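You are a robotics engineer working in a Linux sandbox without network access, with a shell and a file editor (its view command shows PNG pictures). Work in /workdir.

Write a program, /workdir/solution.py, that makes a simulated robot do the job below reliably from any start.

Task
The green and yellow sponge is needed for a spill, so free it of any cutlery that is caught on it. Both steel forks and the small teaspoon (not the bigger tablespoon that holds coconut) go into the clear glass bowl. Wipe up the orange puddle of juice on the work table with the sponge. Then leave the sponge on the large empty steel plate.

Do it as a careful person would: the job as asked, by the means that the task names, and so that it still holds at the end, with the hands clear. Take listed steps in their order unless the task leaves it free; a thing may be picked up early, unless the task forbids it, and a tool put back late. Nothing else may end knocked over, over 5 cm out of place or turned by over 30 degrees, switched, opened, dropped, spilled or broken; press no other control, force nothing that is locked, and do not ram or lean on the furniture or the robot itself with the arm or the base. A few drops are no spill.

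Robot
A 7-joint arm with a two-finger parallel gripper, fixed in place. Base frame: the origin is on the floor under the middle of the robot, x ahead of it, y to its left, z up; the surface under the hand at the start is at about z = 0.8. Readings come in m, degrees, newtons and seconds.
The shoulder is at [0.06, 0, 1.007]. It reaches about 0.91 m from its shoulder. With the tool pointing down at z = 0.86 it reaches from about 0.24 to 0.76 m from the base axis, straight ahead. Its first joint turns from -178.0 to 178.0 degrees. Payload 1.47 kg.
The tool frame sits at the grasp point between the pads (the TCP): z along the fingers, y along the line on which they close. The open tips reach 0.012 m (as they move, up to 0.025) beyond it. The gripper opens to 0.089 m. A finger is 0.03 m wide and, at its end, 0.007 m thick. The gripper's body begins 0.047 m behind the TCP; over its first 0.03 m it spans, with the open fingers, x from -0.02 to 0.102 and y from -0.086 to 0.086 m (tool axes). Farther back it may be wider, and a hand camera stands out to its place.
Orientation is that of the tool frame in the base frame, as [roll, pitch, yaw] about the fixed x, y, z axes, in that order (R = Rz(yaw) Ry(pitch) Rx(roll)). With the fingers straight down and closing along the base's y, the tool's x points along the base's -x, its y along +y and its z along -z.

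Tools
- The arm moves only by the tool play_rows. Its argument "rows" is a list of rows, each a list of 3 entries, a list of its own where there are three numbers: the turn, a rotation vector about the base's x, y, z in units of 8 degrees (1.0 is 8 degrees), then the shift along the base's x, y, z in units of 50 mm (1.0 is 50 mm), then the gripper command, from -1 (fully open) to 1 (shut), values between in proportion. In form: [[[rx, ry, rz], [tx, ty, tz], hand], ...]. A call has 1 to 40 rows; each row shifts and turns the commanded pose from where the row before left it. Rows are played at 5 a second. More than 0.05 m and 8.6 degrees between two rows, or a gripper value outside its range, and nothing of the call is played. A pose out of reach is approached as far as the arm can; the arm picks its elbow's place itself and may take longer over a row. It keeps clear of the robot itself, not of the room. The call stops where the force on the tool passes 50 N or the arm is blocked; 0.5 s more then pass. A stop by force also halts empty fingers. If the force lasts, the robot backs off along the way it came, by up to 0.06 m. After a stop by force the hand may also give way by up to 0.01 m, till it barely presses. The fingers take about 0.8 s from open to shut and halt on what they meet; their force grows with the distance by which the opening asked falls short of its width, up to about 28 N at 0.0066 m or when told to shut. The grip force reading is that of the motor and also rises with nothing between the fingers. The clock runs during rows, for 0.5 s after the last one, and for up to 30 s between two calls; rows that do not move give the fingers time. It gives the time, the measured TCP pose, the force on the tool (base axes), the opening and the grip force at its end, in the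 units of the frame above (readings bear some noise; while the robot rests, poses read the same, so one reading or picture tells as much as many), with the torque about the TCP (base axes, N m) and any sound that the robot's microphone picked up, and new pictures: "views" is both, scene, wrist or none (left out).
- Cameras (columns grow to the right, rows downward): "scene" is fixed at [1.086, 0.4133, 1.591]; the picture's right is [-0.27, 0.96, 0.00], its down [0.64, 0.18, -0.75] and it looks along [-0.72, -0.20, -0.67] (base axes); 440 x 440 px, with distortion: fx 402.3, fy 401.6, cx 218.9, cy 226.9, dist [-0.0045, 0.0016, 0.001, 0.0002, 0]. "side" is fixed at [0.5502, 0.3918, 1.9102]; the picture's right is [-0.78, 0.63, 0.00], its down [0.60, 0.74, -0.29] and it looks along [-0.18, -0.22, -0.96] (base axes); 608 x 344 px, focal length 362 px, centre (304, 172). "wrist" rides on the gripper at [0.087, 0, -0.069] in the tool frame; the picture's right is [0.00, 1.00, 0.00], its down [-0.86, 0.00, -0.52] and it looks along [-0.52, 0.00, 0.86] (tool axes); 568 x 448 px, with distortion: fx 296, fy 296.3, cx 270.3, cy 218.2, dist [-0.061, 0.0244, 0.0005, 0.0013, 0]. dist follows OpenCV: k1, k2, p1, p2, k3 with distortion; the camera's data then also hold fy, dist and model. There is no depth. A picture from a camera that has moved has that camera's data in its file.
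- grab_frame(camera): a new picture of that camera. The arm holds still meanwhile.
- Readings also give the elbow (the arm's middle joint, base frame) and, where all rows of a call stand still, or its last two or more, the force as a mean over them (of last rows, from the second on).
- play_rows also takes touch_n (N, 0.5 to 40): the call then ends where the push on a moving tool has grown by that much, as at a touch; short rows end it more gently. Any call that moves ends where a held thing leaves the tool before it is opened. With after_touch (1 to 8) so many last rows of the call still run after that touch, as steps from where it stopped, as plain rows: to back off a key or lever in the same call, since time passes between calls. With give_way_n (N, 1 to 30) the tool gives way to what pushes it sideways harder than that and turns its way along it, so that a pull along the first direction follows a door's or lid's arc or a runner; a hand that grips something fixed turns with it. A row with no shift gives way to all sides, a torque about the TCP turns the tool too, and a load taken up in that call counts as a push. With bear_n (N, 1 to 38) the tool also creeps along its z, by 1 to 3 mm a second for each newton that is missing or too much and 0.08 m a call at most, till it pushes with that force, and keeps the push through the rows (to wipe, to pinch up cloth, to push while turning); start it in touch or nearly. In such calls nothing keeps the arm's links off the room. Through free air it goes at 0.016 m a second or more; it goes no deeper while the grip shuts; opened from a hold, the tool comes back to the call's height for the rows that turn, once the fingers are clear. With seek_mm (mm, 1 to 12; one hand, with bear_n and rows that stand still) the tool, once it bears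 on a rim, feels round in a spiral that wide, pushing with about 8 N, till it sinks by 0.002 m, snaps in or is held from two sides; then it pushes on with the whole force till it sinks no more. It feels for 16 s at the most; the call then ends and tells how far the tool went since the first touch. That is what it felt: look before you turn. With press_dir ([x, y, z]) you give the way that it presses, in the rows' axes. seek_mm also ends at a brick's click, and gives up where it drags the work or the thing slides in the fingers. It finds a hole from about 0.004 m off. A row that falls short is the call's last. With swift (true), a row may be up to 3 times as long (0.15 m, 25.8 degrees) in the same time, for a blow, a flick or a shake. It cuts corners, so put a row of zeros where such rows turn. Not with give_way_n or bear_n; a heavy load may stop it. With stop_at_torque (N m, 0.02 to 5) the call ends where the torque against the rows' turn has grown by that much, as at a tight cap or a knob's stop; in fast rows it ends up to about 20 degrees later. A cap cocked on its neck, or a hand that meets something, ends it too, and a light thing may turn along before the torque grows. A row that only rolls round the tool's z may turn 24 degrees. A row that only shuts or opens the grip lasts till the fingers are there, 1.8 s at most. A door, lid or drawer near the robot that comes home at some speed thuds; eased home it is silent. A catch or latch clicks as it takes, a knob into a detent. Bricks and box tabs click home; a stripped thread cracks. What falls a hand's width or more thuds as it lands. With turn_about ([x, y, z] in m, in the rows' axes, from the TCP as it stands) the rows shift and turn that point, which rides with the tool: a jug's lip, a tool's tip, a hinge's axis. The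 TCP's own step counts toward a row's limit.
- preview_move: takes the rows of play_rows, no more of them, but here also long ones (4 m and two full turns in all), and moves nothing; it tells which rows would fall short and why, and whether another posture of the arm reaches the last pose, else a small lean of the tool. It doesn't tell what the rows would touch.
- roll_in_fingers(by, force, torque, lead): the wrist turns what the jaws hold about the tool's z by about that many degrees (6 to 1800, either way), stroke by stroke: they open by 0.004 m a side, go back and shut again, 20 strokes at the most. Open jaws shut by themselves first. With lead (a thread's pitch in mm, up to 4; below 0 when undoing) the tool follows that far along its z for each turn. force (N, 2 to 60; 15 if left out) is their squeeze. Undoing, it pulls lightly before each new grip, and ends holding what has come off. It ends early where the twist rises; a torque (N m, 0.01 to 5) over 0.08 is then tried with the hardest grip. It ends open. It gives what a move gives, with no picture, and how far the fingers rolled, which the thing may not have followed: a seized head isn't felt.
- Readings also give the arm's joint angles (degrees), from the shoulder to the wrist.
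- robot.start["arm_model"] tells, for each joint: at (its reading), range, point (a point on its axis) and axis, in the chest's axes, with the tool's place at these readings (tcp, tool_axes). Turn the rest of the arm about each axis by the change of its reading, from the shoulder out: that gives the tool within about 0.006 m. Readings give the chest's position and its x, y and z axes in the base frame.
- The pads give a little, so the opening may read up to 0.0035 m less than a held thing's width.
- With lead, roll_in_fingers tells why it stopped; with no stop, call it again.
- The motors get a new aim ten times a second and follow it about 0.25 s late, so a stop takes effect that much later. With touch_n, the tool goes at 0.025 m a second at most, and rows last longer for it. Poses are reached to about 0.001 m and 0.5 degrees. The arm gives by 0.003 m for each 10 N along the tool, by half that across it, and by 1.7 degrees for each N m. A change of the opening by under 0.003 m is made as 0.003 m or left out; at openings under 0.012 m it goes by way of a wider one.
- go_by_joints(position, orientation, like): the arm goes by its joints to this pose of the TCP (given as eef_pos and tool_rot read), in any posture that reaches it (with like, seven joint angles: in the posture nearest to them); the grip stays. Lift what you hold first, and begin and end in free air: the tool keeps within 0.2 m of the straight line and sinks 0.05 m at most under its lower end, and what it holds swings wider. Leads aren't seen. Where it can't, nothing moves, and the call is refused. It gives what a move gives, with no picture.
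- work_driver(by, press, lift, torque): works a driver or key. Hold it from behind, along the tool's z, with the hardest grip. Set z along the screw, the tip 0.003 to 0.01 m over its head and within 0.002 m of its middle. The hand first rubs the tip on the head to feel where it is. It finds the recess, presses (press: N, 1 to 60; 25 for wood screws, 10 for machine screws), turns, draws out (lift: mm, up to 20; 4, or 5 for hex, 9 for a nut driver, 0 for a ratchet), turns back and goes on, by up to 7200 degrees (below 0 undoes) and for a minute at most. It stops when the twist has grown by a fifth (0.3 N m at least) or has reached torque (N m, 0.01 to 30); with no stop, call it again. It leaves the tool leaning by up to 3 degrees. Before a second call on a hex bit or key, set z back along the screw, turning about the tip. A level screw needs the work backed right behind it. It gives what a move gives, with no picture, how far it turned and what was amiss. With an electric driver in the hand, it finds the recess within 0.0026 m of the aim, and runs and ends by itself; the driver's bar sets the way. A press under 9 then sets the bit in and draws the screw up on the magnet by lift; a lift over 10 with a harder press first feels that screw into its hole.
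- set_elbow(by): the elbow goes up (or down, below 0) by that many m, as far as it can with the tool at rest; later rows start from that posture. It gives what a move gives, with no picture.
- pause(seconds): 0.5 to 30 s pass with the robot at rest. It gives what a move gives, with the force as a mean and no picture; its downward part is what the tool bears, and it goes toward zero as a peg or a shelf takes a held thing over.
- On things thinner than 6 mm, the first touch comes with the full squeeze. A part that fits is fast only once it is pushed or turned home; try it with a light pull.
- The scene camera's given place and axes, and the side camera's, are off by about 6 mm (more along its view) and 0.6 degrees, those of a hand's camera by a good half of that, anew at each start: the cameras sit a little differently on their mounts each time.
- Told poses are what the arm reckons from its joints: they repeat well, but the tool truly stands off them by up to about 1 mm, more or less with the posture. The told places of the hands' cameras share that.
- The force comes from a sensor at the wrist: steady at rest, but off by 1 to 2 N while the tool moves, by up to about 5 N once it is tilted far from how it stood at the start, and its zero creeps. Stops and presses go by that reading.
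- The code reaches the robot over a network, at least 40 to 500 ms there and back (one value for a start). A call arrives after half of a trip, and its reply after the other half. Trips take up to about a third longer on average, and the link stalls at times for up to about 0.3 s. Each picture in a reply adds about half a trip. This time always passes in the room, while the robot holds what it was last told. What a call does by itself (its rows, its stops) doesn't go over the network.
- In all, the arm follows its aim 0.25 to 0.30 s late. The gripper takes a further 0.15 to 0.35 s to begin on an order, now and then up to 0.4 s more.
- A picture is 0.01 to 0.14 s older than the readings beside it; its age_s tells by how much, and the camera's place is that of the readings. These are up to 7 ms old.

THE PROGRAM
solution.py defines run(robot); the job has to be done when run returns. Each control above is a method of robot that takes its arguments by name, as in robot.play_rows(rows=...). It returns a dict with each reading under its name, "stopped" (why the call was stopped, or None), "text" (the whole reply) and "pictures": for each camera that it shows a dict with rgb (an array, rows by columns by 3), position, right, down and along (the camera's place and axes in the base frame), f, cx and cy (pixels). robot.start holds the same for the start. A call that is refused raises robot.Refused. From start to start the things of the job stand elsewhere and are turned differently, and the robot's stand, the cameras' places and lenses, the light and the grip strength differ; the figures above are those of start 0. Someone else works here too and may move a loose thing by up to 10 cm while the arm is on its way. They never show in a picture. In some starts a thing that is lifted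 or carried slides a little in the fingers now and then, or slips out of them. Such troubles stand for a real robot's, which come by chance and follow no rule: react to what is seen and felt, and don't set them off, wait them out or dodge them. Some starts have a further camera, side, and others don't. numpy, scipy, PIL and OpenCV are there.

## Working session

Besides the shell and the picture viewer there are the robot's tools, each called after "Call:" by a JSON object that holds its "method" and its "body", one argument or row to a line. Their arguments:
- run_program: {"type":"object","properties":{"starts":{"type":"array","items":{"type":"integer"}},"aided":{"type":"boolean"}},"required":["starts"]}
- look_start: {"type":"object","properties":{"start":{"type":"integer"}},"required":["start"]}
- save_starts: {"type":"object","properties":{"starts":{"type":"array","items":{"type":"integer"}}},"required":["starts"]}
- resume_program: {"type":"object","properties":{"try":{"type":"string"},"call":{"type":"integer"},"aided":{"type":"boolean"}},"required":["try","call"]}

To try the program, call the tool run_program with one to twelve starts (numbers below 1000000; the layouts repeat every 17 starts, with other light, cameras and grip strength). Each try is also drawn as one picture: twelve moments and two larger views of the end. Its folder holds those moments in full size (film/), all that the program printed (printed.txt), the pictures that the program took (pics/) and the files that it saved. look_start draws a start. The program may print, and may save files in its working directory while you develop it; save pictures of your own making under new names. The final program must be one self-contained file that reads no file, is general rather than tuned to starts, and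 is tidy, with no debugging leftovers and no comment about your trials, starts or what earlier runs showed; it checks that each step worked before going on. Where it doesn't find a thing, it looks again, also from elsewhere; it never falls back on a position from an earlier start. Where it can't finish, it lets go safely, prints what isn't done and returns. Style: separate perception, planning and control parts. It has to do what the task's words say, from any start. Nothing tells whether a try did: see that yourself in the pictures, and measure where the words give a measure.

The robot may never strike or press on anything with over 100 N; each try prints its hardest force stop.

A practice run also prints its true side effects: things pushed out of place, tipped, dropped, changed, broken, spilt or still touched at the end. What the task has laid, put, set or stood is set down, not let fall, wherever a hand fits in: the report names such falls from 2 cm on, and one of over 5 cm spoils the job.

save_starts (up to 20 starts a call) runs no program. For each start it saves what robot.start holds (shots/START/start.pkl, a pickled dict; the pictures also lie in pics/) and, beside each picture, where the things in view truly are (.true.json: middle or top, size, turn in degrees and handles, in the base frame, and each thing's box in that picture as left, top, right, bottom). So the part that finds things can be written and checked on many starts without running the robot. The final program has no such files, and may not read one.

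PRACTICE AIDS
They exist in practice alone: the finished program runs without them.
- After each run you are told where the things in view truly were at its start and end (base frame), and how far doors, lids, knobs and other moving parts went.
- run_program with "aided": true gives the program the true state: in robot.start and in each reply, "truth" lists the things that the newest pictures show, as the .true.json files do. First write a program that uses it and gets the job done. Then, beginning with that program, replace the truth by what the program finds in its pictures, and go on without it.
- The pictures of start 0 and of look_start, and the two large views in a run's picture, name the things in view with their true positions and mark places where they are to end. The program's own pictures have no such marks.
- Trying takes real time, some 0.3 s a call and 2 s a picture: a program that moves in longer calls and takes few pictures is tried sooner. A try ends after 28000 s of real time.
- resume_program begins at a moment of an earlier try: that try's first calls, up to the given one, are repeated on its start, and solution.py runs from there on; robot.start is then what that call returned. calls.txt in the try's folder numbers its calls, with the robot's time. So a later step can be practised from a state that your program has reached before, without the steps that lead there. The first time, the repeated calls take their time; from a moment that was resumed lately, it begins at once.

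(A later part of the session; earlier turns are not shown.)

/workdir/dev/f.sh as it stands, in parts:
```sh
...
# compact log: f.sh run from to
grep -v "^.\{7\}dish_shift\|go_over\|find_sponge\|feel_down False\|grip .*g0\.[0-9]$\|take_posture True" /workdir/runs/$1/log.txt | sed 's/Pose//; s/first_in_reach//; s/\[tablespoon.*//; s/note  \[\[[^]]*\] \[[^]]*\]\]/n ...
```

Call:
{"method": "run_program", "body": {
  "starts": [2001,2002,2003,2004,2005,2006,2007,2008,2009,2010,2011,2012]
}}

```text
start 2001: the program ran to its end; ended at 379 s after 166 calls; force stops 0; side effects: none; picture: runs/028_start2001/film.png
truly, at the start (base frame, m): fork middle [0.329, 0.297, 0.838], turned -45.0 degrees; glass mixing bowl middle [0.629, -0.039, 0.844], turned -71.0 degrees; teaspoon middle [0.304, 0.268, 0.838], turned -45.0 degrees; fork middle [0.432, 0.448, 0.811], turned 119.0 degrees; sponge middle [0.311, 0.283, 0.816]; draining plate middle [0.276, 0.669, 0.809], turned -44.0 degrees
truly, at the end (base frame, m): fork middle [0.66, -0.016, 0.859], turned -144.0 degrees; glass mixing bowl middle [0.629, -0.039, 0.844], turned -71.0 degrees; teaspoon middle [0.636, -0.059, 0.835], turned 141.0 degrees; fork middle [0.655, -0.06, 0.866], turned 176.0 degrees; sponge middle [0.27, 0.651, 0.82]; draining plate middle [0.276, 0.669, 0.809], turned -44.0 degrees; pulse button middle [0.395, 0.722, 0.874], slid to -0.0 (shut 0.0, open 0.004); speed dial middle [0.353, 0.757, 0.868], turned to 0.0 degrees (shut 0.0, open 135.0); kitchen scale tare button middle [0.078, 0.723, 0.819], slid to -0.0 (shut 0.0, open 0.002); drive coupler middle [0.438, 0.82, 0.954], turned to -0.0 degrees (shut 0.0, open 360.0); grinder jar lid middle [0.495, 0.637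, 0.823], turned -45.0 degrees; mixer grinder middle [0.437, 0.819, 0.876], turned -45.0 degrees; kitchen scale middle [0.095, 0.824, 0.809], turned -42.0 degrees; lid latch middle [0.578, 0.416, 0.904], slid to 0.0 (shut 0.0, open 0.009)
truly, parts that move: kitchen scale tare button slides from 0 (shut) to 2 (open) mm: -0 at the start, -0 to -0 on the way, -0 at the end; pulse button slides from 0 (shut) to 4 (open) mm: -0 at the start, -0 to -0 on the way, -0 at the end; speed dial turns from 0 (shut) to 135 (open) degrees: 0 at the start, 0 to 0 on the way, 0 at the end; drive coupler turns from 0 (shut) to 360 (open) degrees: -0 at the start, -0 to -0 on the way, -0 at the end; lid latch slides from 0 (shut) to 9 (open) mm: 0 at the start, 0 to 0 on the way, 0 at the end; jar spindle turns from 0 (shut) to 360 (open) degrees: -0 at the start, -0 to -0 on the way, -0 at the end
setback t=188 pic23: the fork has been moved

start 2002: the program ran to its end; ended at 297 s after 147 calls; force stops 0; side effects: none; picture: runs/028_start2002/film.png
truly, at the start (base frame, m): fork middle [0.329, 0.297, 0.838], turned -45.0 degrees; glass mixing bowl middle [0.452, 0.049, 0.844], turned 65.0 degrees; teaspoon middle [0.305, 0.268, 0.838], turned -45.0 degrees; fork middle [0.393, 0.413, 0.811], turned -48.0 degrees; sponge middle [0.311, 0.283, 0.816]; draining plate middle [0.25, 0.668, 0.809], turned 128.0 degrees; lid latch middle [0.578, 0.416, 0.904], slid to 0.0 (shut 0.0, open 0.009); grinder jar middle [0.63, 0.364, 0.856], turned -45.0 degrees; jar spindle middle [0.646, 0.347, 0.831], turned to -0.0 degrees (shut 0.0, open 360.0)
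truly, at the end (base frame, m): fork middle [0.485, 0.068, 0.859], turned -151.0 degrees; glass mixing bowl middle [0.452, 0.049, 0.844], turned 65.0 degrees; teaspoon middle [0.427, 0.053, 0.837], turned -44.0 degrees; fork middle [0.477, 0.021, 0.866], turned 171.0 degrees; sponge middle [0.252, 0.667, 0.82]; draining plate middle [0.25, 0.668, 0.809], turned 128.0 degrees; pulse button middle [0.395, 0.722, 0.874], slid to -0.0 (shut 0.0, open 0.004); speed dial middle [0.354, 0.757, 0.868], turned to 0.0 degrees (shut 0.0, open 135.0); kitchen scale tare button middle [0.079, 0.723, 0.819], slid to -0.0 (shut 0.0, open 0.002); drive coupler middle [0.438, 0.82, 0.954], turned to -0.0 degrees (shut 0.0, open 360.0); grinder jar lid middle [0.495, 0.636, 0.823], turned -45.0 degrees; kitchen scale middle [0.095, 0.824, 0.809], turned -42.0 degrees; mixer grinder middle [0.437, 0.819, 0.876], turned -45.0 degrees; lid latch middle [0.578, 0.416, 0.904], slid to 0.0 (shut 0.0, open 0.009)
truly, parts that move: lid latch slides from 0 (shut) to 9 (open) mm: 0 at the start, 0 to 0 on the way, 0 at the end; jar spindle turns from 0 (shut) to 360 (open) degrees: -0 at the start, -0 to -0 on the way, -0 at the end; pulse button slides from 0 (shut) to 4 (open) mm: -0 at the start, -0 to -0 on the way, -0 at the end; speed dial turns from 0 (shut) to 135 (open) degrees: 0 at the start, 0 to 0 on the way, 0 at the end; drive coupler turns from 0 (shut) to 360 (open) degrees: -0 at the start, -0 to -0 on the way, -0 at the end; kitchen scale tare button slides from 0 (shut) to 2 (open) mm: -0 at the start, -0 to -0 on the way, -0 at the end

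start 2003: the program ran to its end; ended at 401 s after 166 calls; force stops 0; side effects: none; picture: runs/028_start2003/film.png
truly, at the start (base frame, m): fork middle [0.393, -0.022, 0.838], turned -90.0 degrees; glass mixing bowl middle [0.309, -0.444, 0.844], turned -128.0 degrees; teaspoon middle [0.355, -0.026, 0.838], turned -90.0 degrees; fork middle [0.502, 0.027, 0.811], turned 83.0 degrees; sponge middle [0.37, -0.02, 0.816]; draining plate middle [0.57, 0.25, 0.809], turned -90.0 degrees; coconut slice middle [0.624, -0.328, 0.806], turned -101.0 degrees; lid latch middle [0.653, -0.115, 0.904], slid to 0.0 (shut 0.0, open 0.009); coconut slice middle [0.629, -0.339, 0.811], turned -102.0 degrees; tablespoon middle [0.621, -0.395, 0.809], turned -101.0 degrees; grinder jar middle [0.652, -0.188, 0.856], turned -90.0 degrees; coconut slice middle [0.64, -0.339, 0.808], turned -101.0 degrees; jar spindle middle [0.652, -0.211, 0.831], turned to -0.0 degrees (shut 0.0, open 360.0)
truly, at the end (base frame, m): fork middle [0.339, -0.469, 0.858], turned 139.0 degrees; glass mixing bowl middle [0.309, -0.444, 0.844], turned -128.0 degrees; teaspoon middle [0.315, -0.437, 0.833], turned -129.0 degrees; fork middle [0.274, -0.469, 0.863], turned 59.0 degrees; sponge middle [0.564, 0.249, 0.82]; draining plate middle [0.57, 0.25, 0.809], turned -90.0 degrees; pulse button middle [0.74, 0.231, 0.874], slid to -0.0 (shut 0.0, open 0.004); speed dial middle [0.735, 0.285, 0.868], turned to 0.0 degrees (shut 0.0, open 135.0); kitchen scale tare button middle [0.517, 0.456, 0.819], slid to -0.0 (shut 0.0, open 0.002); grinder jar lid middle [0.75, 0.1, 0.823], turned -90.0 degrees; drive coupler middle [0.84, 0.27, 0.954], turned to -0.0 degrees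 (shut 0.0, open 360.0); lid latch middle [0.653, -0.115, 0.904], slid to 0.0 (shut 0.0, open 0.009); mixer grinder middle [0.838, 0.27, 0.876], turned -90.0 degrees; kitchen scale middle [0.6, 0.515, 0.809], turned -87.0 degrees
truly, parts that move: lid latch slides from 0 (shut) to 9 (open) mm: 0 at the start, 0 to 0 on the way, 0 at the end; jar spindle turns from 0 (shut) to 360 (open) degrees: -0 at the start, -0 to -0 on the way, -0 at the end; pulse button slides from 0 (shut) to 4 (open) mm: -0 at the start, -0 to -0 on the way, -0 at the end; drive coupler turns from 0 (shut) to 360 (open) degrees: -0 at the start, -0 to -0 on the way, -0 at the end; speed dial turns from 0 (shut) to 135 (open) degrees: 0 at the start, 0 to 0 on the way, 0 at the end; kitchen scale tare button slides from 0 (shut) to 2 (open) mm: -0 at the start, -0 to -0 on the way, -0 at the end
setback t=217 pic23: the fork has been moved

start 2004: the program ran to its end; ended at 373 s after 164 calls; force stops 0; side effects: none; picture: runs/028_start2004/film.png
truly, at the start (base frame, m): fork middle [0.329, 0.297, 0.838], turned -45.0 degrees; glass mixing bowl middle [0.509, 0.013, 0.844], turned 40.0 degrees; teaspoon middle [0.304, 0.268, 0.838], turned -45.0 degrees; fork middle [0.429, 0.33, 0.811], turned 111.0 degrees; sponge middle [0.311, 0.283, 0.816]; draining plate middle [0.246, 0.59, 0.809], turned -150.0 degrees; lid latch middle [0.578, 0.416, 0.904], slid to 0.0 (shut 0.0, open 0.009); grinder jar middle [0.629, 0.364, 0.856], turned -45.0 degrees; jar spindle middle [0.646, 0.348, 0.831], turned to -0.0 degrees (shut 0.0, open 360.0); coconut slice middle [0.709, 0.245, 0.806], turned -56.0 degrees
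truly, at the end (base frame, m): fork middle [0.545, 0.027, 0.858], turned -157.0 degrees; glass mixing bowl middle [0.509, 0.013, 0.844], turned 40.0 degrees; teaspoon middle [0.48, 0.0, 0.839], turned -21.0 degrees; fork middle [0.506, -0.025, 0.862], turned 109.0 degrees; sponge middle [0.245, 0.58, 0.82]; draining plate middle [0.246, 0.59, 0.809], turned -150.0 degrees; pulse button middle [0.395, 0.722, 0.874], slid to -0.0 (shut 0.0, open 0.004); speed dial middle [0.353, 0.757, 0.868], turned to 0.0 degrees (shut 0.0, open 135.0); kitchen scale tare button middle [0.078, 0.723, 0.819], slid to -0.0 (shut 0.0, open 0.002); grinder jar lid middle [0.495, 0.637, 0.823], turned -45.0 degrees; lid latch middle [0.578, 0.416, 0.904], slid to 0.0 (shut 0.0, open 0.009); kitchen scale middle [0.095, 0.824, 0.809], turned -42.0 degrees; mixer grinder middle [0.437, 0.819, 0.876], turned -45.0 degrees
truly, parts that move: lid latch slides from 0 (shut) to 9 (open) mm: 0 at the start, 0 to 0 on the way, 0 at the end; jar spindle turns from 0 (shut) to 360 (open) degrees: -0 at the start, -0 to -0 on the way, -0 at the end; pulse button slides from 0 (shut) to 4 (open) mm: -0 at the start, -0 to -0 on the way, -0 at the end; speed dial turns from 0 (shut) to 135 (open) degrees: 0 at the start, 0 to 0 on the way, 0 at the end; kitchen scale tare button slides from 0 (shut) to 2 (open) mm: -0 at the start, -0 to -0 on the way, -0 at the end
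setback t=205 pic23: the fork has been moved

start 2005: the program ran to its end; ended at 439 s after 169 calls; force stops 0; side effects: none; picture: runs/028_start2005/film.png
truly, at the start (base frame, m): fork middle [0.293, 0.333, 0.838], turned -45.0 degrees; glass mixing bowl middle [0.617, 0.024, 0.844], turned 74.0 degrees; teaspoon middle [0.269, 0.303, 0.838], turned -45.0 degrees; fork middle [0.364, 0.47, 0.811], turned 62.0 degrees; sponge middle [0.276, 0.318, 0.816]; draining plate middle [0.184, 0.667, 0.809], turned 141.0 degrees
truly, at the end (base frame, m): fork middle [0.654, 0.037, 0.859], turned -158.0 degrees; glass mixing bowl middle [0.617, 0.024, 0.844], turned 74.0 degrees; teaspoon middle [0.606, 0.007, 0.838], turned 123.0 degrees; fork middle [0.588, 0.003, 0.863], turned 59.0 degrees; sponge middle [0.185, 0.664, 0.82]; draining plate middle [0.184, 0.667, 0.809], turned 141.0 degrees; kitchen scale tare button middle [0.043, 0.758, 0.819], slid to -0.0 (shut 0.0, open 0.002); pulse button middle [0.36, 0.758, 0.874], slid to -0.0 (shut 0.0, open 0.004); speed dial middle [0.318, 0.792, 0.868], turned to 0.0 degrees (shut 0.0, open 135.0); drive coupler middle [0.403, 0.856, 0.954], turned to -0.0 degrees (shut 0.0, open 360.0); grinder jar lid middle [0.459, 0.672, 0.823], turned -45.0 degrees; kitchen scale middle [0.06, 0.859, 0.809], turned -42.0 degrees; mixer grinder middle [0.401, 0.855, 0.876], turned -45.0 degrees; lid latch middle [0.543, 0.451, 0.904], slid to 0.0 (shut 0.0, open 0.009)
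truly, parts that move: jar spindle turns from 0 (shut) to 360 (open) degrees: -0 at the start, -0 to -0 on the way, -0 at the end; lid latch slides from 0 (shut) to 9 (open) mm: 0 at the start, 0 to 0 on the way, 0 at the end; speed dial turns from 0 (shut) to 135 (open) degrees: 0 at the start, 0 to 0 on the way, 0 at the end; drive coupler turns from 0 (shut) to 360 (open) degrees: -0 at the start, -0 to -0 on the way, -0 at the end; kitchen scale tare button slides from 0 (shut) to 2 (open) mm: -0 at the start, -0 to -0 on the way, -0 at the end; pulse button slides from 0 (shut) to 4 (open) mm: -0 at the start, -0 to -0 on the way, -0 at the end
setback t=238 pic23: the fork has been moved

start 2006: the program ran to its end; ended at 380 s after 158 calls; force stops 0; side effects: none; picture: runs/028_start2006/film.png
truly, at the start (base frame, m): fork middle [0.364, 0.262, 0.838], turned -45.0 degrees; glass mixing bowl middle [0.563, -0.045, 0.844], turned -107.0 degrees; teaspoon middle [0.34, 0.232, 0.838], turned -45.0 degrees; fork middle [0.403, 0.431, 0.811], turned -119.0 degrees; sponge middle [0.347, 0.247, 0.816]; draining plate middle [0.297, 0.58, 0.809], turned -45.0 degrees; lid latch middle [0.614, 0.38, 0.904], slid to 0.0 (shut 0.0, open 0.009)
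truly, at the end (base frame, m): fork middle [0.601, -0.037, 0.859], turned -165.0 degrees; glass mixing bowl middle [0.563, -0.045, 0.844], turned -107.0 degrees; teaspoon middle [0.534, -0.05, 0.838], turned -32.0 degrees; fork middle [0.549, -0.081, 0.862], turned 90.0 degrees; sponge middle [0.294, 0.575, 0.82]; draining plate middle [0.297, 0.58, 0.809], turned -45.0 degrees; pulse button middle [0.431, 0.687, 0.874], slid to -0.0 (shut 0.0, open 0.004); speed dial middle [0.389, 0.721, 0.868], turned to 0.0 degrees (shut 0.0, open 135.0); kitchen scale tare button middle [0.114, 0.688, 0.819], slid to -0.0 (shut 0.0, open 0.002); grinder jar lid middle [0.53, 0.601, 0.823], turned -45.0 degrees; drive coupler middle [0.474, 0.785, 0.954], turned to -0.0 degrees (shut 0.0, open 360.0); lid latch middle [0.614, 0.38, 0.904], slid to 0.0 (shut 0.0, open 0.009); mixer grinder middle [0.473, 0.784, 0.876], turned -45.0 degrees; kitchen scale middle [0.131, 0.788, 0.809], turned -42.0 degrees
truly, parts that move: lid latch slides from 0 (shut) to 9 (open) mm: 0 at the start, 0 to 0 on the way, 0 at the end; kitchen scale tare button slides from 0 (shut) to 2 (open) mm: -0 at the start, -0 to -0 on the way, -0 at the end; pulse button slides from 0 (shut) to 4 (open) mm: -0 at the start, -0 to -0 on the way, -0 at the end; speed dial turns from 0 (shut) to 135 (open) degrees: 0 at the start, 0 to 0 on the way, 0 at the end; drive coupler turns from 0 (shut) to 360 (open) degrees: -0 at the start, -0 to -0 on the way, -0 at the end; jar spindle turns from 0 (shut) to 360 (open) degrees: -0 at the start, -0 to -0 on the way, -0 at the end

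start 2007: the program ran to its end; ended at 404 s after 148 calls; force stops 0; side effects: none; picture: runs/028_start2007/film.png
truly, at the start (base frame, m): fork middle [0.364, 0.333, 0.838], turned -45.0 degrees; glass mixing bowl middle [0.663, 0.007, 0.844], turned 34.0 degrees; teaspoon middle [0.34, 0.303, 0.838], turned -45.0 degrees; fork middle [0.592, 0.535, 0.811], turned -119.0 degrees; sponge middle [0.347, 0.318, 0.816]; draining plate middle [0.338, 0.564, 0.809], turned -126.0 degrees; kitchen scale tare button middle [0.114, 0.758, 0.819], slid to -0.0 (shut 0.0, open 0.002)
truly, at the end (base frame, m): fork middle [0.7, -0.004, 0.859], turned 160.0 degrees; glass mixing bowl middle [0.663, 0.007, 0.844], turned 34.0 degrees; teaspoon middle [0.654, 0.028, 0.836], turned -95.0 degrees; fork middle [0.685, 0.025, 0.865], turned -142.0 degrees; sponge middle [0.337, 0.56, 0.82]; draining plate middle [0.338, 0.564, 0.809], turned -126.0 degrees; lid latch middle [0.614, 0.451, 0.904], slid to 0.0 (shut 0.0, open 0.009); speed dial middle [0.389, 0.792, 0.868], turned to 0.0 degrees (shut 0.0, open 135.0); grinder jar lid middle [0.53, 0.672, 0.823], turned -45.0 degrees; kitchen scale tare button middle [0.114, 0.758, 0.819], slid to -0.0 (shut 0.0, open 0.002); drive coupler middle [0.473, 0.856, 0.954], turned to -0.0 degrees (shut 0.0, open 360.0); grinder jar middle [0.665, 0.399, 0.856], turned -45.0 degrees; mixer grinder middle [0.472, 0.855, 0.876], turned -45.0 degrees; jar spindle middle [0.681, 0.383, 0.831], turned to -0.0 degrees (shut 0.0, open 360.0)
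truly, parts that move: kitchen scale tare button slides from 0 (shut) to 2 (open) mm: -0 at the start, -0 to -0 on the way, -0 at the end; speed dial turns from 0 (shut) to 135 (open) degrees: 0 at the start, 0 to 0 on the way, 0 at the end; lid latch slides from 0 (shut) to 9 (open) mm: 0 at the start, 0 to 0 on the way, 0 at the end; drive coupler turns from 0 (shut) to 360 (open) degrees: -0 at the start, -0 to -0 on the way, -0 at the end; pulse button slides from 0 (shut) to 4 (open) mm: -0 at the start, -0 to -0 on the way, -0 at the end; jar spindle turns from 0 (shut) to 360 (open) degrees: -0 at the start, -0 to -0 on the way, -0 at the end

start 2008: the program ran to its end; ended at 316 s after 147 calls; force stops 0; side effects: none; picture: runs/028_start2008/film.png
truly, at the start (base frame, m): fork middle [0.329, 0.297, 0.838], turned -45.0 degrees; glass mixing bowl middle [0.565, -0.033, 0.844], turned -179.0 degrees; teaspoon middle [0.304, 0.268, 0.838], turned -45.0 degrees; fork middle [0.245, 0.345, 0.811], turned 47.0 degrees; sponge middle [0.311, 0.283, 0.816]; draining plate middle [0.288, 0.583, 0.809], turned -46.0 degrees; lid latch middle [0.578, 0.416, 0.904], slid to 0.0 (shut 0.0, open 0.009); grinder jar middle [0.629, 0.364, 0.856], turned -45.0 degrees; jar spindle middle [0.646, 0.348, 0.831], turned to -0.0 degrees (shut 0.0, open 360.0); coconut slice middle [0.709, 0.245, 0.806], turned -56.0 degrees; coconut slice middle [0.72, 0.241, 0.811], turned -57.0 degrees; coconut slice middle [0.728, 0.248, 0.808], turned -55.0 degrees
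truly, at the end (base frame, m): fork middle [0.604, -0.036, 0.859], turned 176.0 degrees; glass mixing bowl middle [0.565, -0.033, 0.844], turned -179.0 degrees; teaspoon middle [0.54, -0.023, 0.837], turned -62.0 degrees; fork middle [0.55, 0.001, 0.868], turned -103.0 degrees; sponge middle [0.289, 0.579, 0.82]; draining plate middle [0.288, 0.583, 0.809], turned -46.0 degrees; pulse button middle [0.395, 0.722, 0.874], slid to -0.0 (shut 0.0, open 0.004); speed dial middle [0.353, 0.757, 0.868], turned to 0.0 degrees (shut 0.0, open 135.0); grinder jar lid middle [0.495, 0.637, 0.823], turned -45.0 degrees; lid latch middle [0.578, 0.416, 0.904], slid to 0.0 (shut 0.0, open 0.009); kitchen scale tare button middle [0.078, 0.723, 0.819], slid to -0.0 (shut 0.0, open 0.002); drive coupler middle [0.438, 0.82, 0.954], turned to -0.0 degrees (shut 0.0, open 360.0); mixer grinder middle [0.437, 0.819, 0.876], turned -45.0 degrees; kitchen scale middle [0.095, 0.824, 0.809], turned -42.0 degrees; grinder jar middle [0.629, 0.364, 0.856], turned -45.0 degrees
truly, parts that move: lid latch slides from 0 (shut) to 9 (open) mm: 0 at the start, 0 to 0 on the way, 0 at the end; jar spindle turns from 0 (shut) to 360 (open) degrees: -0 at the start, -0 to -0 on the way, -0 at the end; pulse button slides from 0 (shut) to 4 (open) mm: -0 at the start, -0 to -0 on the way, -0 at the end; speed dial turns from 0 (shut) to 135 (open) degrees: 0 at the start, 0 to 0 on the way, 0 at the end; drive coupler turns from 0 (shut) to 360 (open) degrees: -0 at the start, -0 to -0 on the way, -0 at the end; kitchen scale tare button slides from 0 (shut) to 2 (open) mm: -0 at the start, -0 to -0 on the way, -0 at the end

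start 2009: the program ran to its end; ended at 419 s after 153 calls; force stops 0; side effects: none; picture: runs/028_start2009/film.png
truly, at the start (base frame, m): fork middle [0.364, 0.333, 0.838], turned -45.0 degrees; glass mixing bowl middle [0.606, 0.179, 0.844], turned 46.0 degrees; teaspoon middle [0.34, 0.303, 0.838], turned -45.0 degrees; fork middle [0.456, 0.261, 0.811], turned 46.0 degrees; sponge middle [0.347, 0.318, 0.816]; draining plate middle [0.297, 0.651, 0.809], turned -45.0 degrees; lid latch middle [0.614, 0.451, 0.904], slid to 0.0 (shut 0.0, open 0.009)
truly, at the end (base frame, m): fork middle [0.642, 0.165, 0.858], turned 159.0 degrees; glass mixing bowl middle [0.606, 0.179, 0.844], turned 46.0 degrees; teaspoon middle [0.598, 0.199, 0.835], turned -95.0 degrees; fork middle [0.622, 0.203, 0.865], turned -140.0 degrees; sponge middle [0.292, 0.644, 0.82]; draining plate middle [0.297, 0.651, 0.809], turned -45.0 degrees; pulse button middle [0.43, 0.758, 0.874], slid to -0.0 (shut 0.0, open 0.004); speed dial middle [0.389, 0.792, 0.868], turned to 0.0 degrees (shut 0.0, open 135.0); kitchen scale tare button middle [0.114, 0.758, 0.819], slid to -0.0 (shut 0.0, open 0.002); grinder jar lid middle [0.53, 0.672, 0.823], turned -45.0 degrees; drive coupler middle [0.473, 0.856, 0.954], turned to -0.0 degrees (shut 0.0, open 360.0); lid latch middle [0.614, 0.451, 0.904], slid to 0.0 (shut 0.0, open 0.009); mixer grinder middle [0.472, 0.855, 0.876], turned -45.0 degrees; kitchen scale middle [0.13, 0.859, 0.809], turned -42.0 degrees
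truly, parts that move: lid latch slides from 0 (shut) to 9 (open) mm: 0 at the start, 0 to 0 on the way, 0 at the end; kitchen scale tare button slides from 0 (shut) to 2 (open) mm: -0 at the start, -0 to -0 on the way, -0 at the end; pulse button slides from 0 (shut) to 4 (open) mm: -0 at the start, -0 to -0 on the way, -0 at the end; speed dial turns from 0 (shut) to 135 (open) degrees: 0 at the start, 0 to 0 on the way, 0 at the end; drive coupler turns from 0 (shut) to 360 (open) degrees: -0 at the start, -0 to -0 on the way, -0 at the end; jar spindle turns from 0 (shut) to 360 (open) degrees: -0 at the start, -0 to -0 on the way, -0 at the end

start 2010: the program ran to its end; ended at 402 s after 157 calls; force stops 0; side effects: none; picture: runs/028_start2010/film.png
truly, at the start (base frame, m): fork middle [0.364, 0.262, 0.838], turned -45.0 degrees; glass mixing bowl middle [0.636, 0.042, 0.844], turned -52.0 degrees; teaspoon middle [0.34, 0.232, 0.838], turned -45.0 degrees; fork middle [0.448, 0.16, 0.811], turned 85.0 degrees; sponge middle [0.347, 0.247, 0.816]; draining plate middle [0.297, 0.58, 0.809], turned -45.0 degrees
truly, at the end (base frame, m): fork middle [0.673, 0.032, 0.858], turned 165.0 degrees; glass mixing bowl middle [0.636, 0.042, 0.844], turned -52.0 degrees; teaspoon middle [0.607, 0.049, 0.839], turned -56.0 degrees; fork middle [0.593, 0.059, 0.862], turned 6.0 degrees; sponge middle [0.294, 0.577, 0.82]; draining plate middle [0.297, 0.58, 0.809], turned -45.0 degrees; pulse button middle [0.43, 0.687, 0.874], slid to -0.0 (shut 0.0, open 0.004); speed dial middle [0.389, 0.721, 0.868], turned to 0.0 degrees (shut 0.0, open 135.0); kitchen scale tare button middle [0.114, 0.688, 0.819], slid to -0.0 (shut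 0.0, open 0.002); grinder jar lid middle [0.53, 0.601, 0.823], turned -45.0 degrees; drive coupler middle [0.473, 0.785, 0.954], turned to -0.0 degrees (shut 0.0, open 360.0); lid latch middle [0.614, 0.381, 0.904], slid to 0.0 (shut 0.0, open 0.009); mixer grinder middle [0.472, 0.784, 0.876], turned -45.0 degrees; kitchen scale middle [0.131, 0.788, 0.809], turned -42.0 degrees
truly, parts that move: lid latch slides from 0 (shut) to 9 (open) mm: 0 at the start, 0 to 0 on the way, 0 at the end; jar spindle turns from 0 (shut) to 360 (open) degrees: -0 at the start, -0 to -0 on the way, -0 at the end; pulse button slides from 0 (shut) to 4 (open) mm: -0 at the start, -0 to -0 on the way, -0 at the end; speed dial turns from 0 (shut) to 135 (open) degrees: 0 at the start, 0 to 0 on the way, 0 at the end; drive coupler turns from 0 (shut) to 360 (open) degrees: -0 at the start, -0 to -0 on the way, -0 at the end; kitchen scale tare button slides from 0 (shut) to 2 (open) mm: -0 at the start, -0 to -0 on the way, -0 at the end

start 2011: the program ran to its end; ended at 407 s after 156 calls; force stops 0; side effects: none; picture: runs/028_start2011/film.png
truly, at the start (base frame, m): fork middle [0.4, 0.297, 0.838], turned -45.0 degrees; glass mixing bowl middle [0.673, 0.034, 0.844], turned -36.0 degrees; teaspoon middle [0.375, 0.268, 0.838], turned -45.0 degrees; fork middle [0.476, 0.343, 0.811], turned 158.0 degrees; sponge middle [0.382, 0.283, 0.816]; draining plate middle [0.3, 0.639, 0.809], turned -51.0 degrees
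truly, at the end (base frame, m): fork middle [0.705, 0.012, 0.858], turned 144.0 degrees; glass mixing bowl middle [0.673, 0.034, 0.844], turned -36.0 degrees; teaspoon middle [0.679, 0.055, 0.834], turned -134.0 degrees; fork middle [0.656, 0.069, 0.864], turned -96.0 degrees; sponge middle [0.297, 0.638, 0.82]; draining plate middle [0.3, 0.639, 0.809], turned -51.0 degrees; kitchen scale tare button middle [0.149, 0.723, 0.819], slid to -0.0 (shut 0.0, open 0.002); pulse button middle [0.466, 0.722, 0.874], slid to -0.0 (shut 0.0, open 0.004); speed dial middle [0.424, 0.757, 0.868], turned to 0.0 degrees (shut 0.0, open 135.0); kitchen scale middle [0.166, 0.824, 0.809], turned -42.0 degrees; grinder jar lid middle [0.565, 0.637, 0.823], turned -45.0 degrees; mixer grinder middle [0.508, 0.819, 0.876], turned -45.0 degrees; lid latch middle [0.649, 0.416, 0.904], slid to 0.0 (shut 0.0, open 0.009)
truly, parts that move: lid latch slides from 0 (shut) to 9 (open) mm: 0 at the start, 0 to 0 on the way, 0 at the end; jar spindle turns from 0 (shut) to 360 (open) degrees: -0 at the start, -0 to -0 on the way, -0 at the end; speed dial turns from 0 (shut) to 135 (open) degrees: 0 at the start, 0 to 0 on the way, 0 at the end; pulse button slides from 0 (shut) to 4 (open) mm: -0 at the start, -0 to -0 on the way, -0 at the end; kitchen scale tare button slides from 0 (shut) to 2 (open) mm: -0 at the start, -0 to -0 on the way, -0 at the end

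start 2012: the program ran to its end; ended at 342 s after 151 calls; force stops 0; side effects: none; picture: runs/028_start2012/film.png
truly, at the start (base frame, m): fork middle [0.364, 0.333, 0.838], turned -45.0 degrees; glass mixing bowl middle [0.651, 0.071, 0.844], turned -145.0 degrees; teaspoon middle [0.34, 0.303, 0.838], turned -45.0 degrees; fork middle [0.635, 0.288, 0.811], turned -47.0 degrees; sponge middle [0.347, 0.318, 0.816]; draining plate middle [0.404, 0.511, 0.809], turned -138.0 degrees; lid latch middle [0.614, 0.451, 0.904], slid to 0.0 (shut 0.0, open 0.009)
truly, at the end (base frame, m): fork middle [0.684, 0.092, 0.859], turned -152.0 degrees; glass mixing bowl middle [0.65, 0.071, 0.844], turned -145.0 degrees; teaspoon middle [0.631, 0.077, 0.834], turned -42.0 degrees; fork middle [0.68, 0.094, 0.867], turned -118.0 degrees; sponge middle [0.403, 0.512, 0.82]; draining plate middle [0.404, 0.511, 0.809], turned -138.0 degrees; lid latch middle [0.614, 0.451, 0.904], slid to 0.0 (shut 0.0, open 0.009); grinder jar middle [0.665, 0.399, 0.856], turned -45.0 degrees; grinder jar lid middle [0.53, 0.672, 0.823], turned -45.0 degrees; jar spindle middle [0.681, 0.383, 0.831], turned to -0.0 degrees (shut 0.0, open 360.0)
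truly, parts that move: lid latch slides from 0 (shut) to 9 (open) mm: 0 at the start, 0 to 0 on the way, 0 at the end; jar spindle turns from 0 (shut) to 360 (open) degrees: -0 at the start, -0 to -0 on the way, -0 at the end; kitchen scale tare button slides from 0 (shut) to 2 (open) mm: -0 at the start, -0 to -0 on the way, -0 at the end; pulse button slides from 0 (shut) to 4 (open) mm: -0 at the start, -0 to -0 on the way, -0 at the end; speed dial turns from 0 (shut) to 135 (open) degrees: 0 at the start, 0 to 0 on the way, 0 at the end
```

```bash
cd /workdir; cat dev/wipes.py; python3 dev/wipes.py runs/028_* ; for r in runs/028_*; do echo $r $(grep -c "rub" $r/log.txt) $(grep "left_in" $r/log.txt | cut -c1-40 | tr '\n' ' ') $(grep END $r/log.txt | cut -c1-70) held:$(grep -c "held" $r/log.txt); done
```

```text
exec(open('/workdir/dev/lib.py').read())
top,bot=[],[]
for run in sys.argv[1:]:
    a=views(run,'studyspill',cal(run)); vs=views(run,'wipejuice',cal(run)); p=a[0].tool[0]; g=Grid(p.place+0.045*unit(p.heading),(0.15,0.15),0.0007)
    top.append(a[0].from_above(g,0.8)[0]); bot.append(vs[-1].from_above(g,0.8)[0])
show(top+bot,len(top))
runs/028_start2001 1 359.7 left_in [] 378.6 END cpu 121.539507683 lowest elbow [1.1381, 371.9] held:0
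runs/028_start2002 1 277.7 left_in [] 296.5 END cpu 89.896232055 lowest elbow [1.1269, 290.0] held:0
runs/028_start2003 1 381.6 left_in [] 401.2 END cpu 107.898699097 lowest elbow [1.088, 194.1] held:0
runs/028_start2004 1 353.9 left_in [] 372.8 END cpu 109.111657065 lowest elbow [1.2151, 292.0] held:0
runs/028_start2005 1 415.8 left_in [] 438.3 END cpu 110.26785497 lowest elbow [1.1561, 429.7] held:0
runs/028_start2006 1 361.5 left_in [] 379.7 END cpu 143.966237196 lowest elbow [1.2112, 372.9] held:0
runs/028_start2007 1 379.9 left_in [] 402.7 END cpu 105.361855141 lowest elbow [1.1289, 265.0] held:1
runs/028_start2008 1 297.8 left_in [] 316.3 END cpu 93.215290564 lowest elbow [1.2061, 309.5] held:0
runs/028_start2009 1 394.7 left_in [] 418.0 END cpu 103.548979424 lowest elbow [1.1361, 409.1] held:0
runs/028_start2010 1 380.7 left_in [] 401.3 END cpu 123.73254756 lowest elbow [1.1532, 275.4] held:0
runs/028_start2011 1 383.5 left_in [] 406.3 END cpu 119.95403988 lowest elbow [1.1471, 397.7] held:1
runs/028_start2012 1 317.9 left_in [] 341.9 END cpu 95.843356508 lowest elbow [1.1582, 175.8] held:0
```

View /workdir/dev/g.png

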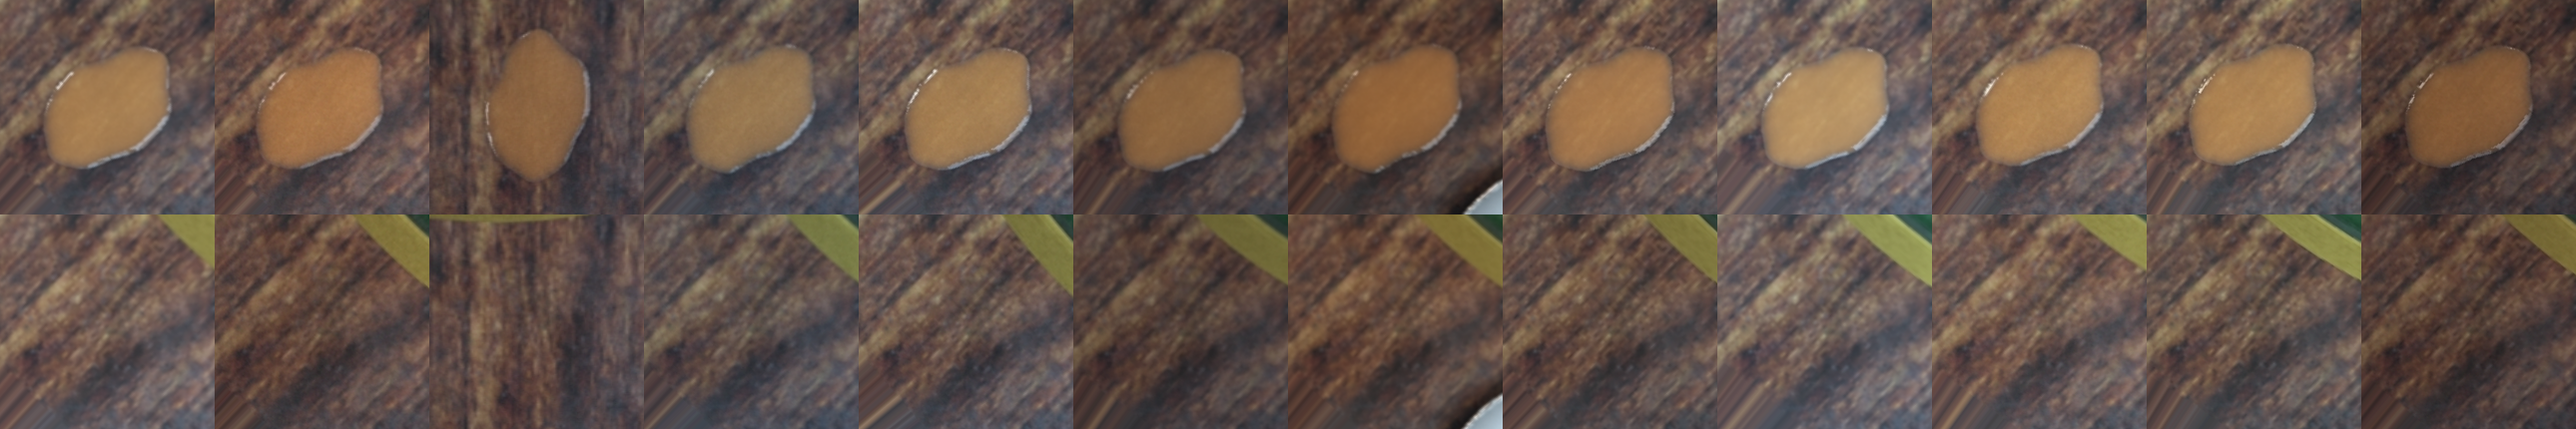

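```bash
cd /workdir; grep -h "held" runs/028_start2007/log.txt runs/028_start2011/log.txt | cut -c1-220; for r in 2001 2003 2004 2005; do echo $r; grep -A9 -B3 SETBACK runs/028_start$r/log.txt | grep "follow \|note\|SETBACK" | sed 's/\[tablespoon.*//; s/note  \[\[[^]]*\] \[[^]]*\]\]/note/' | cut -c1-130; done; for r in runs/028_*; do echo -n "$(grep -c '^.\{7\}carry 0' $r/log.txt) "; done; echo; for r in runs/028_*; do echo -n "$(grep -c 'find_in_bowl None' $r/log.txt) "; done
```

```text
 270.0    held w 0.0065->0.0027 g21.1 Pose([0.587, 0.536, 0.833] h61 p12 r-17) -> Pose([0.572, 0.534, 0.868] h61 p12 r-17) None []
 375.6    held w 0.0472->0.0464 g5.5 Pose([0.305, 0.386, 0.834] h-25 p-0 r0) -> Pose([0.306, 0.384, 0.872] h-25 p-0 r0) None []
2001
 182.6 follow fork(0.87 [0.431, 0.448, 0.8] 118 o0) 
 187.9    pic 23 follow 
 187.9 SETBACK the fork has been moved Pose([0.432, 0.445, 0.843] h-62 p0 r-0) F[-0.1, 0.1, 0.2] w0.0260 g0.0
 199.2 note [fork(0.77 [0.343, 0.435, 0.8] 123 o0)] 
2003
 211.1 follow fork(0.86 [0.502, 0.027, 0.8] 83 o0) 
 216.7    pic 23 follow 
 216.7 SETBACK the fork has been moved Pose([0.501, 0.024, 0.843] h-97 p0 r0) F[-0.2, 0.9, 0.0] w0.0260 g0.1
 230.0 note [fork(0.71 [0.478, -0.05, 0.8] 84 o0)] 
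2004
 200.0 follow fork(0.89 [0.43, 0.329, 0.8] 110 o0) 
 205.4    pic 23 follow 
 205.4 SETBACK the fork has been moved Pose([0.431, 0.326, 0.843] h-69 p-0 r0) F[0.0, 0.1, 0.1] w0.0260 g0.0
 219.9 note [fork(0.72 [0.485, 0.288, 0.8] 107 o0)] 
2005
 231.4 follow fork(0.64 [0.364, 0.471, 0.8] 62 o0) 
 238.0    pic 23 follow 
 238.0 SETBACK the fork has been moved Pose([0.362, 0.469, 0.843] h-118 p-0 r0) F[0.4, 0.2, 0.2] w0.0260 g0.1
 255.1 note [fork(0.84 [0.32, 0.517, 0.8] 75 o0)] 
0 0 0 0 0 0 1 0 0 0 0 0 
1 0 0 0 0 4 1 0 1 3 2 0 
```

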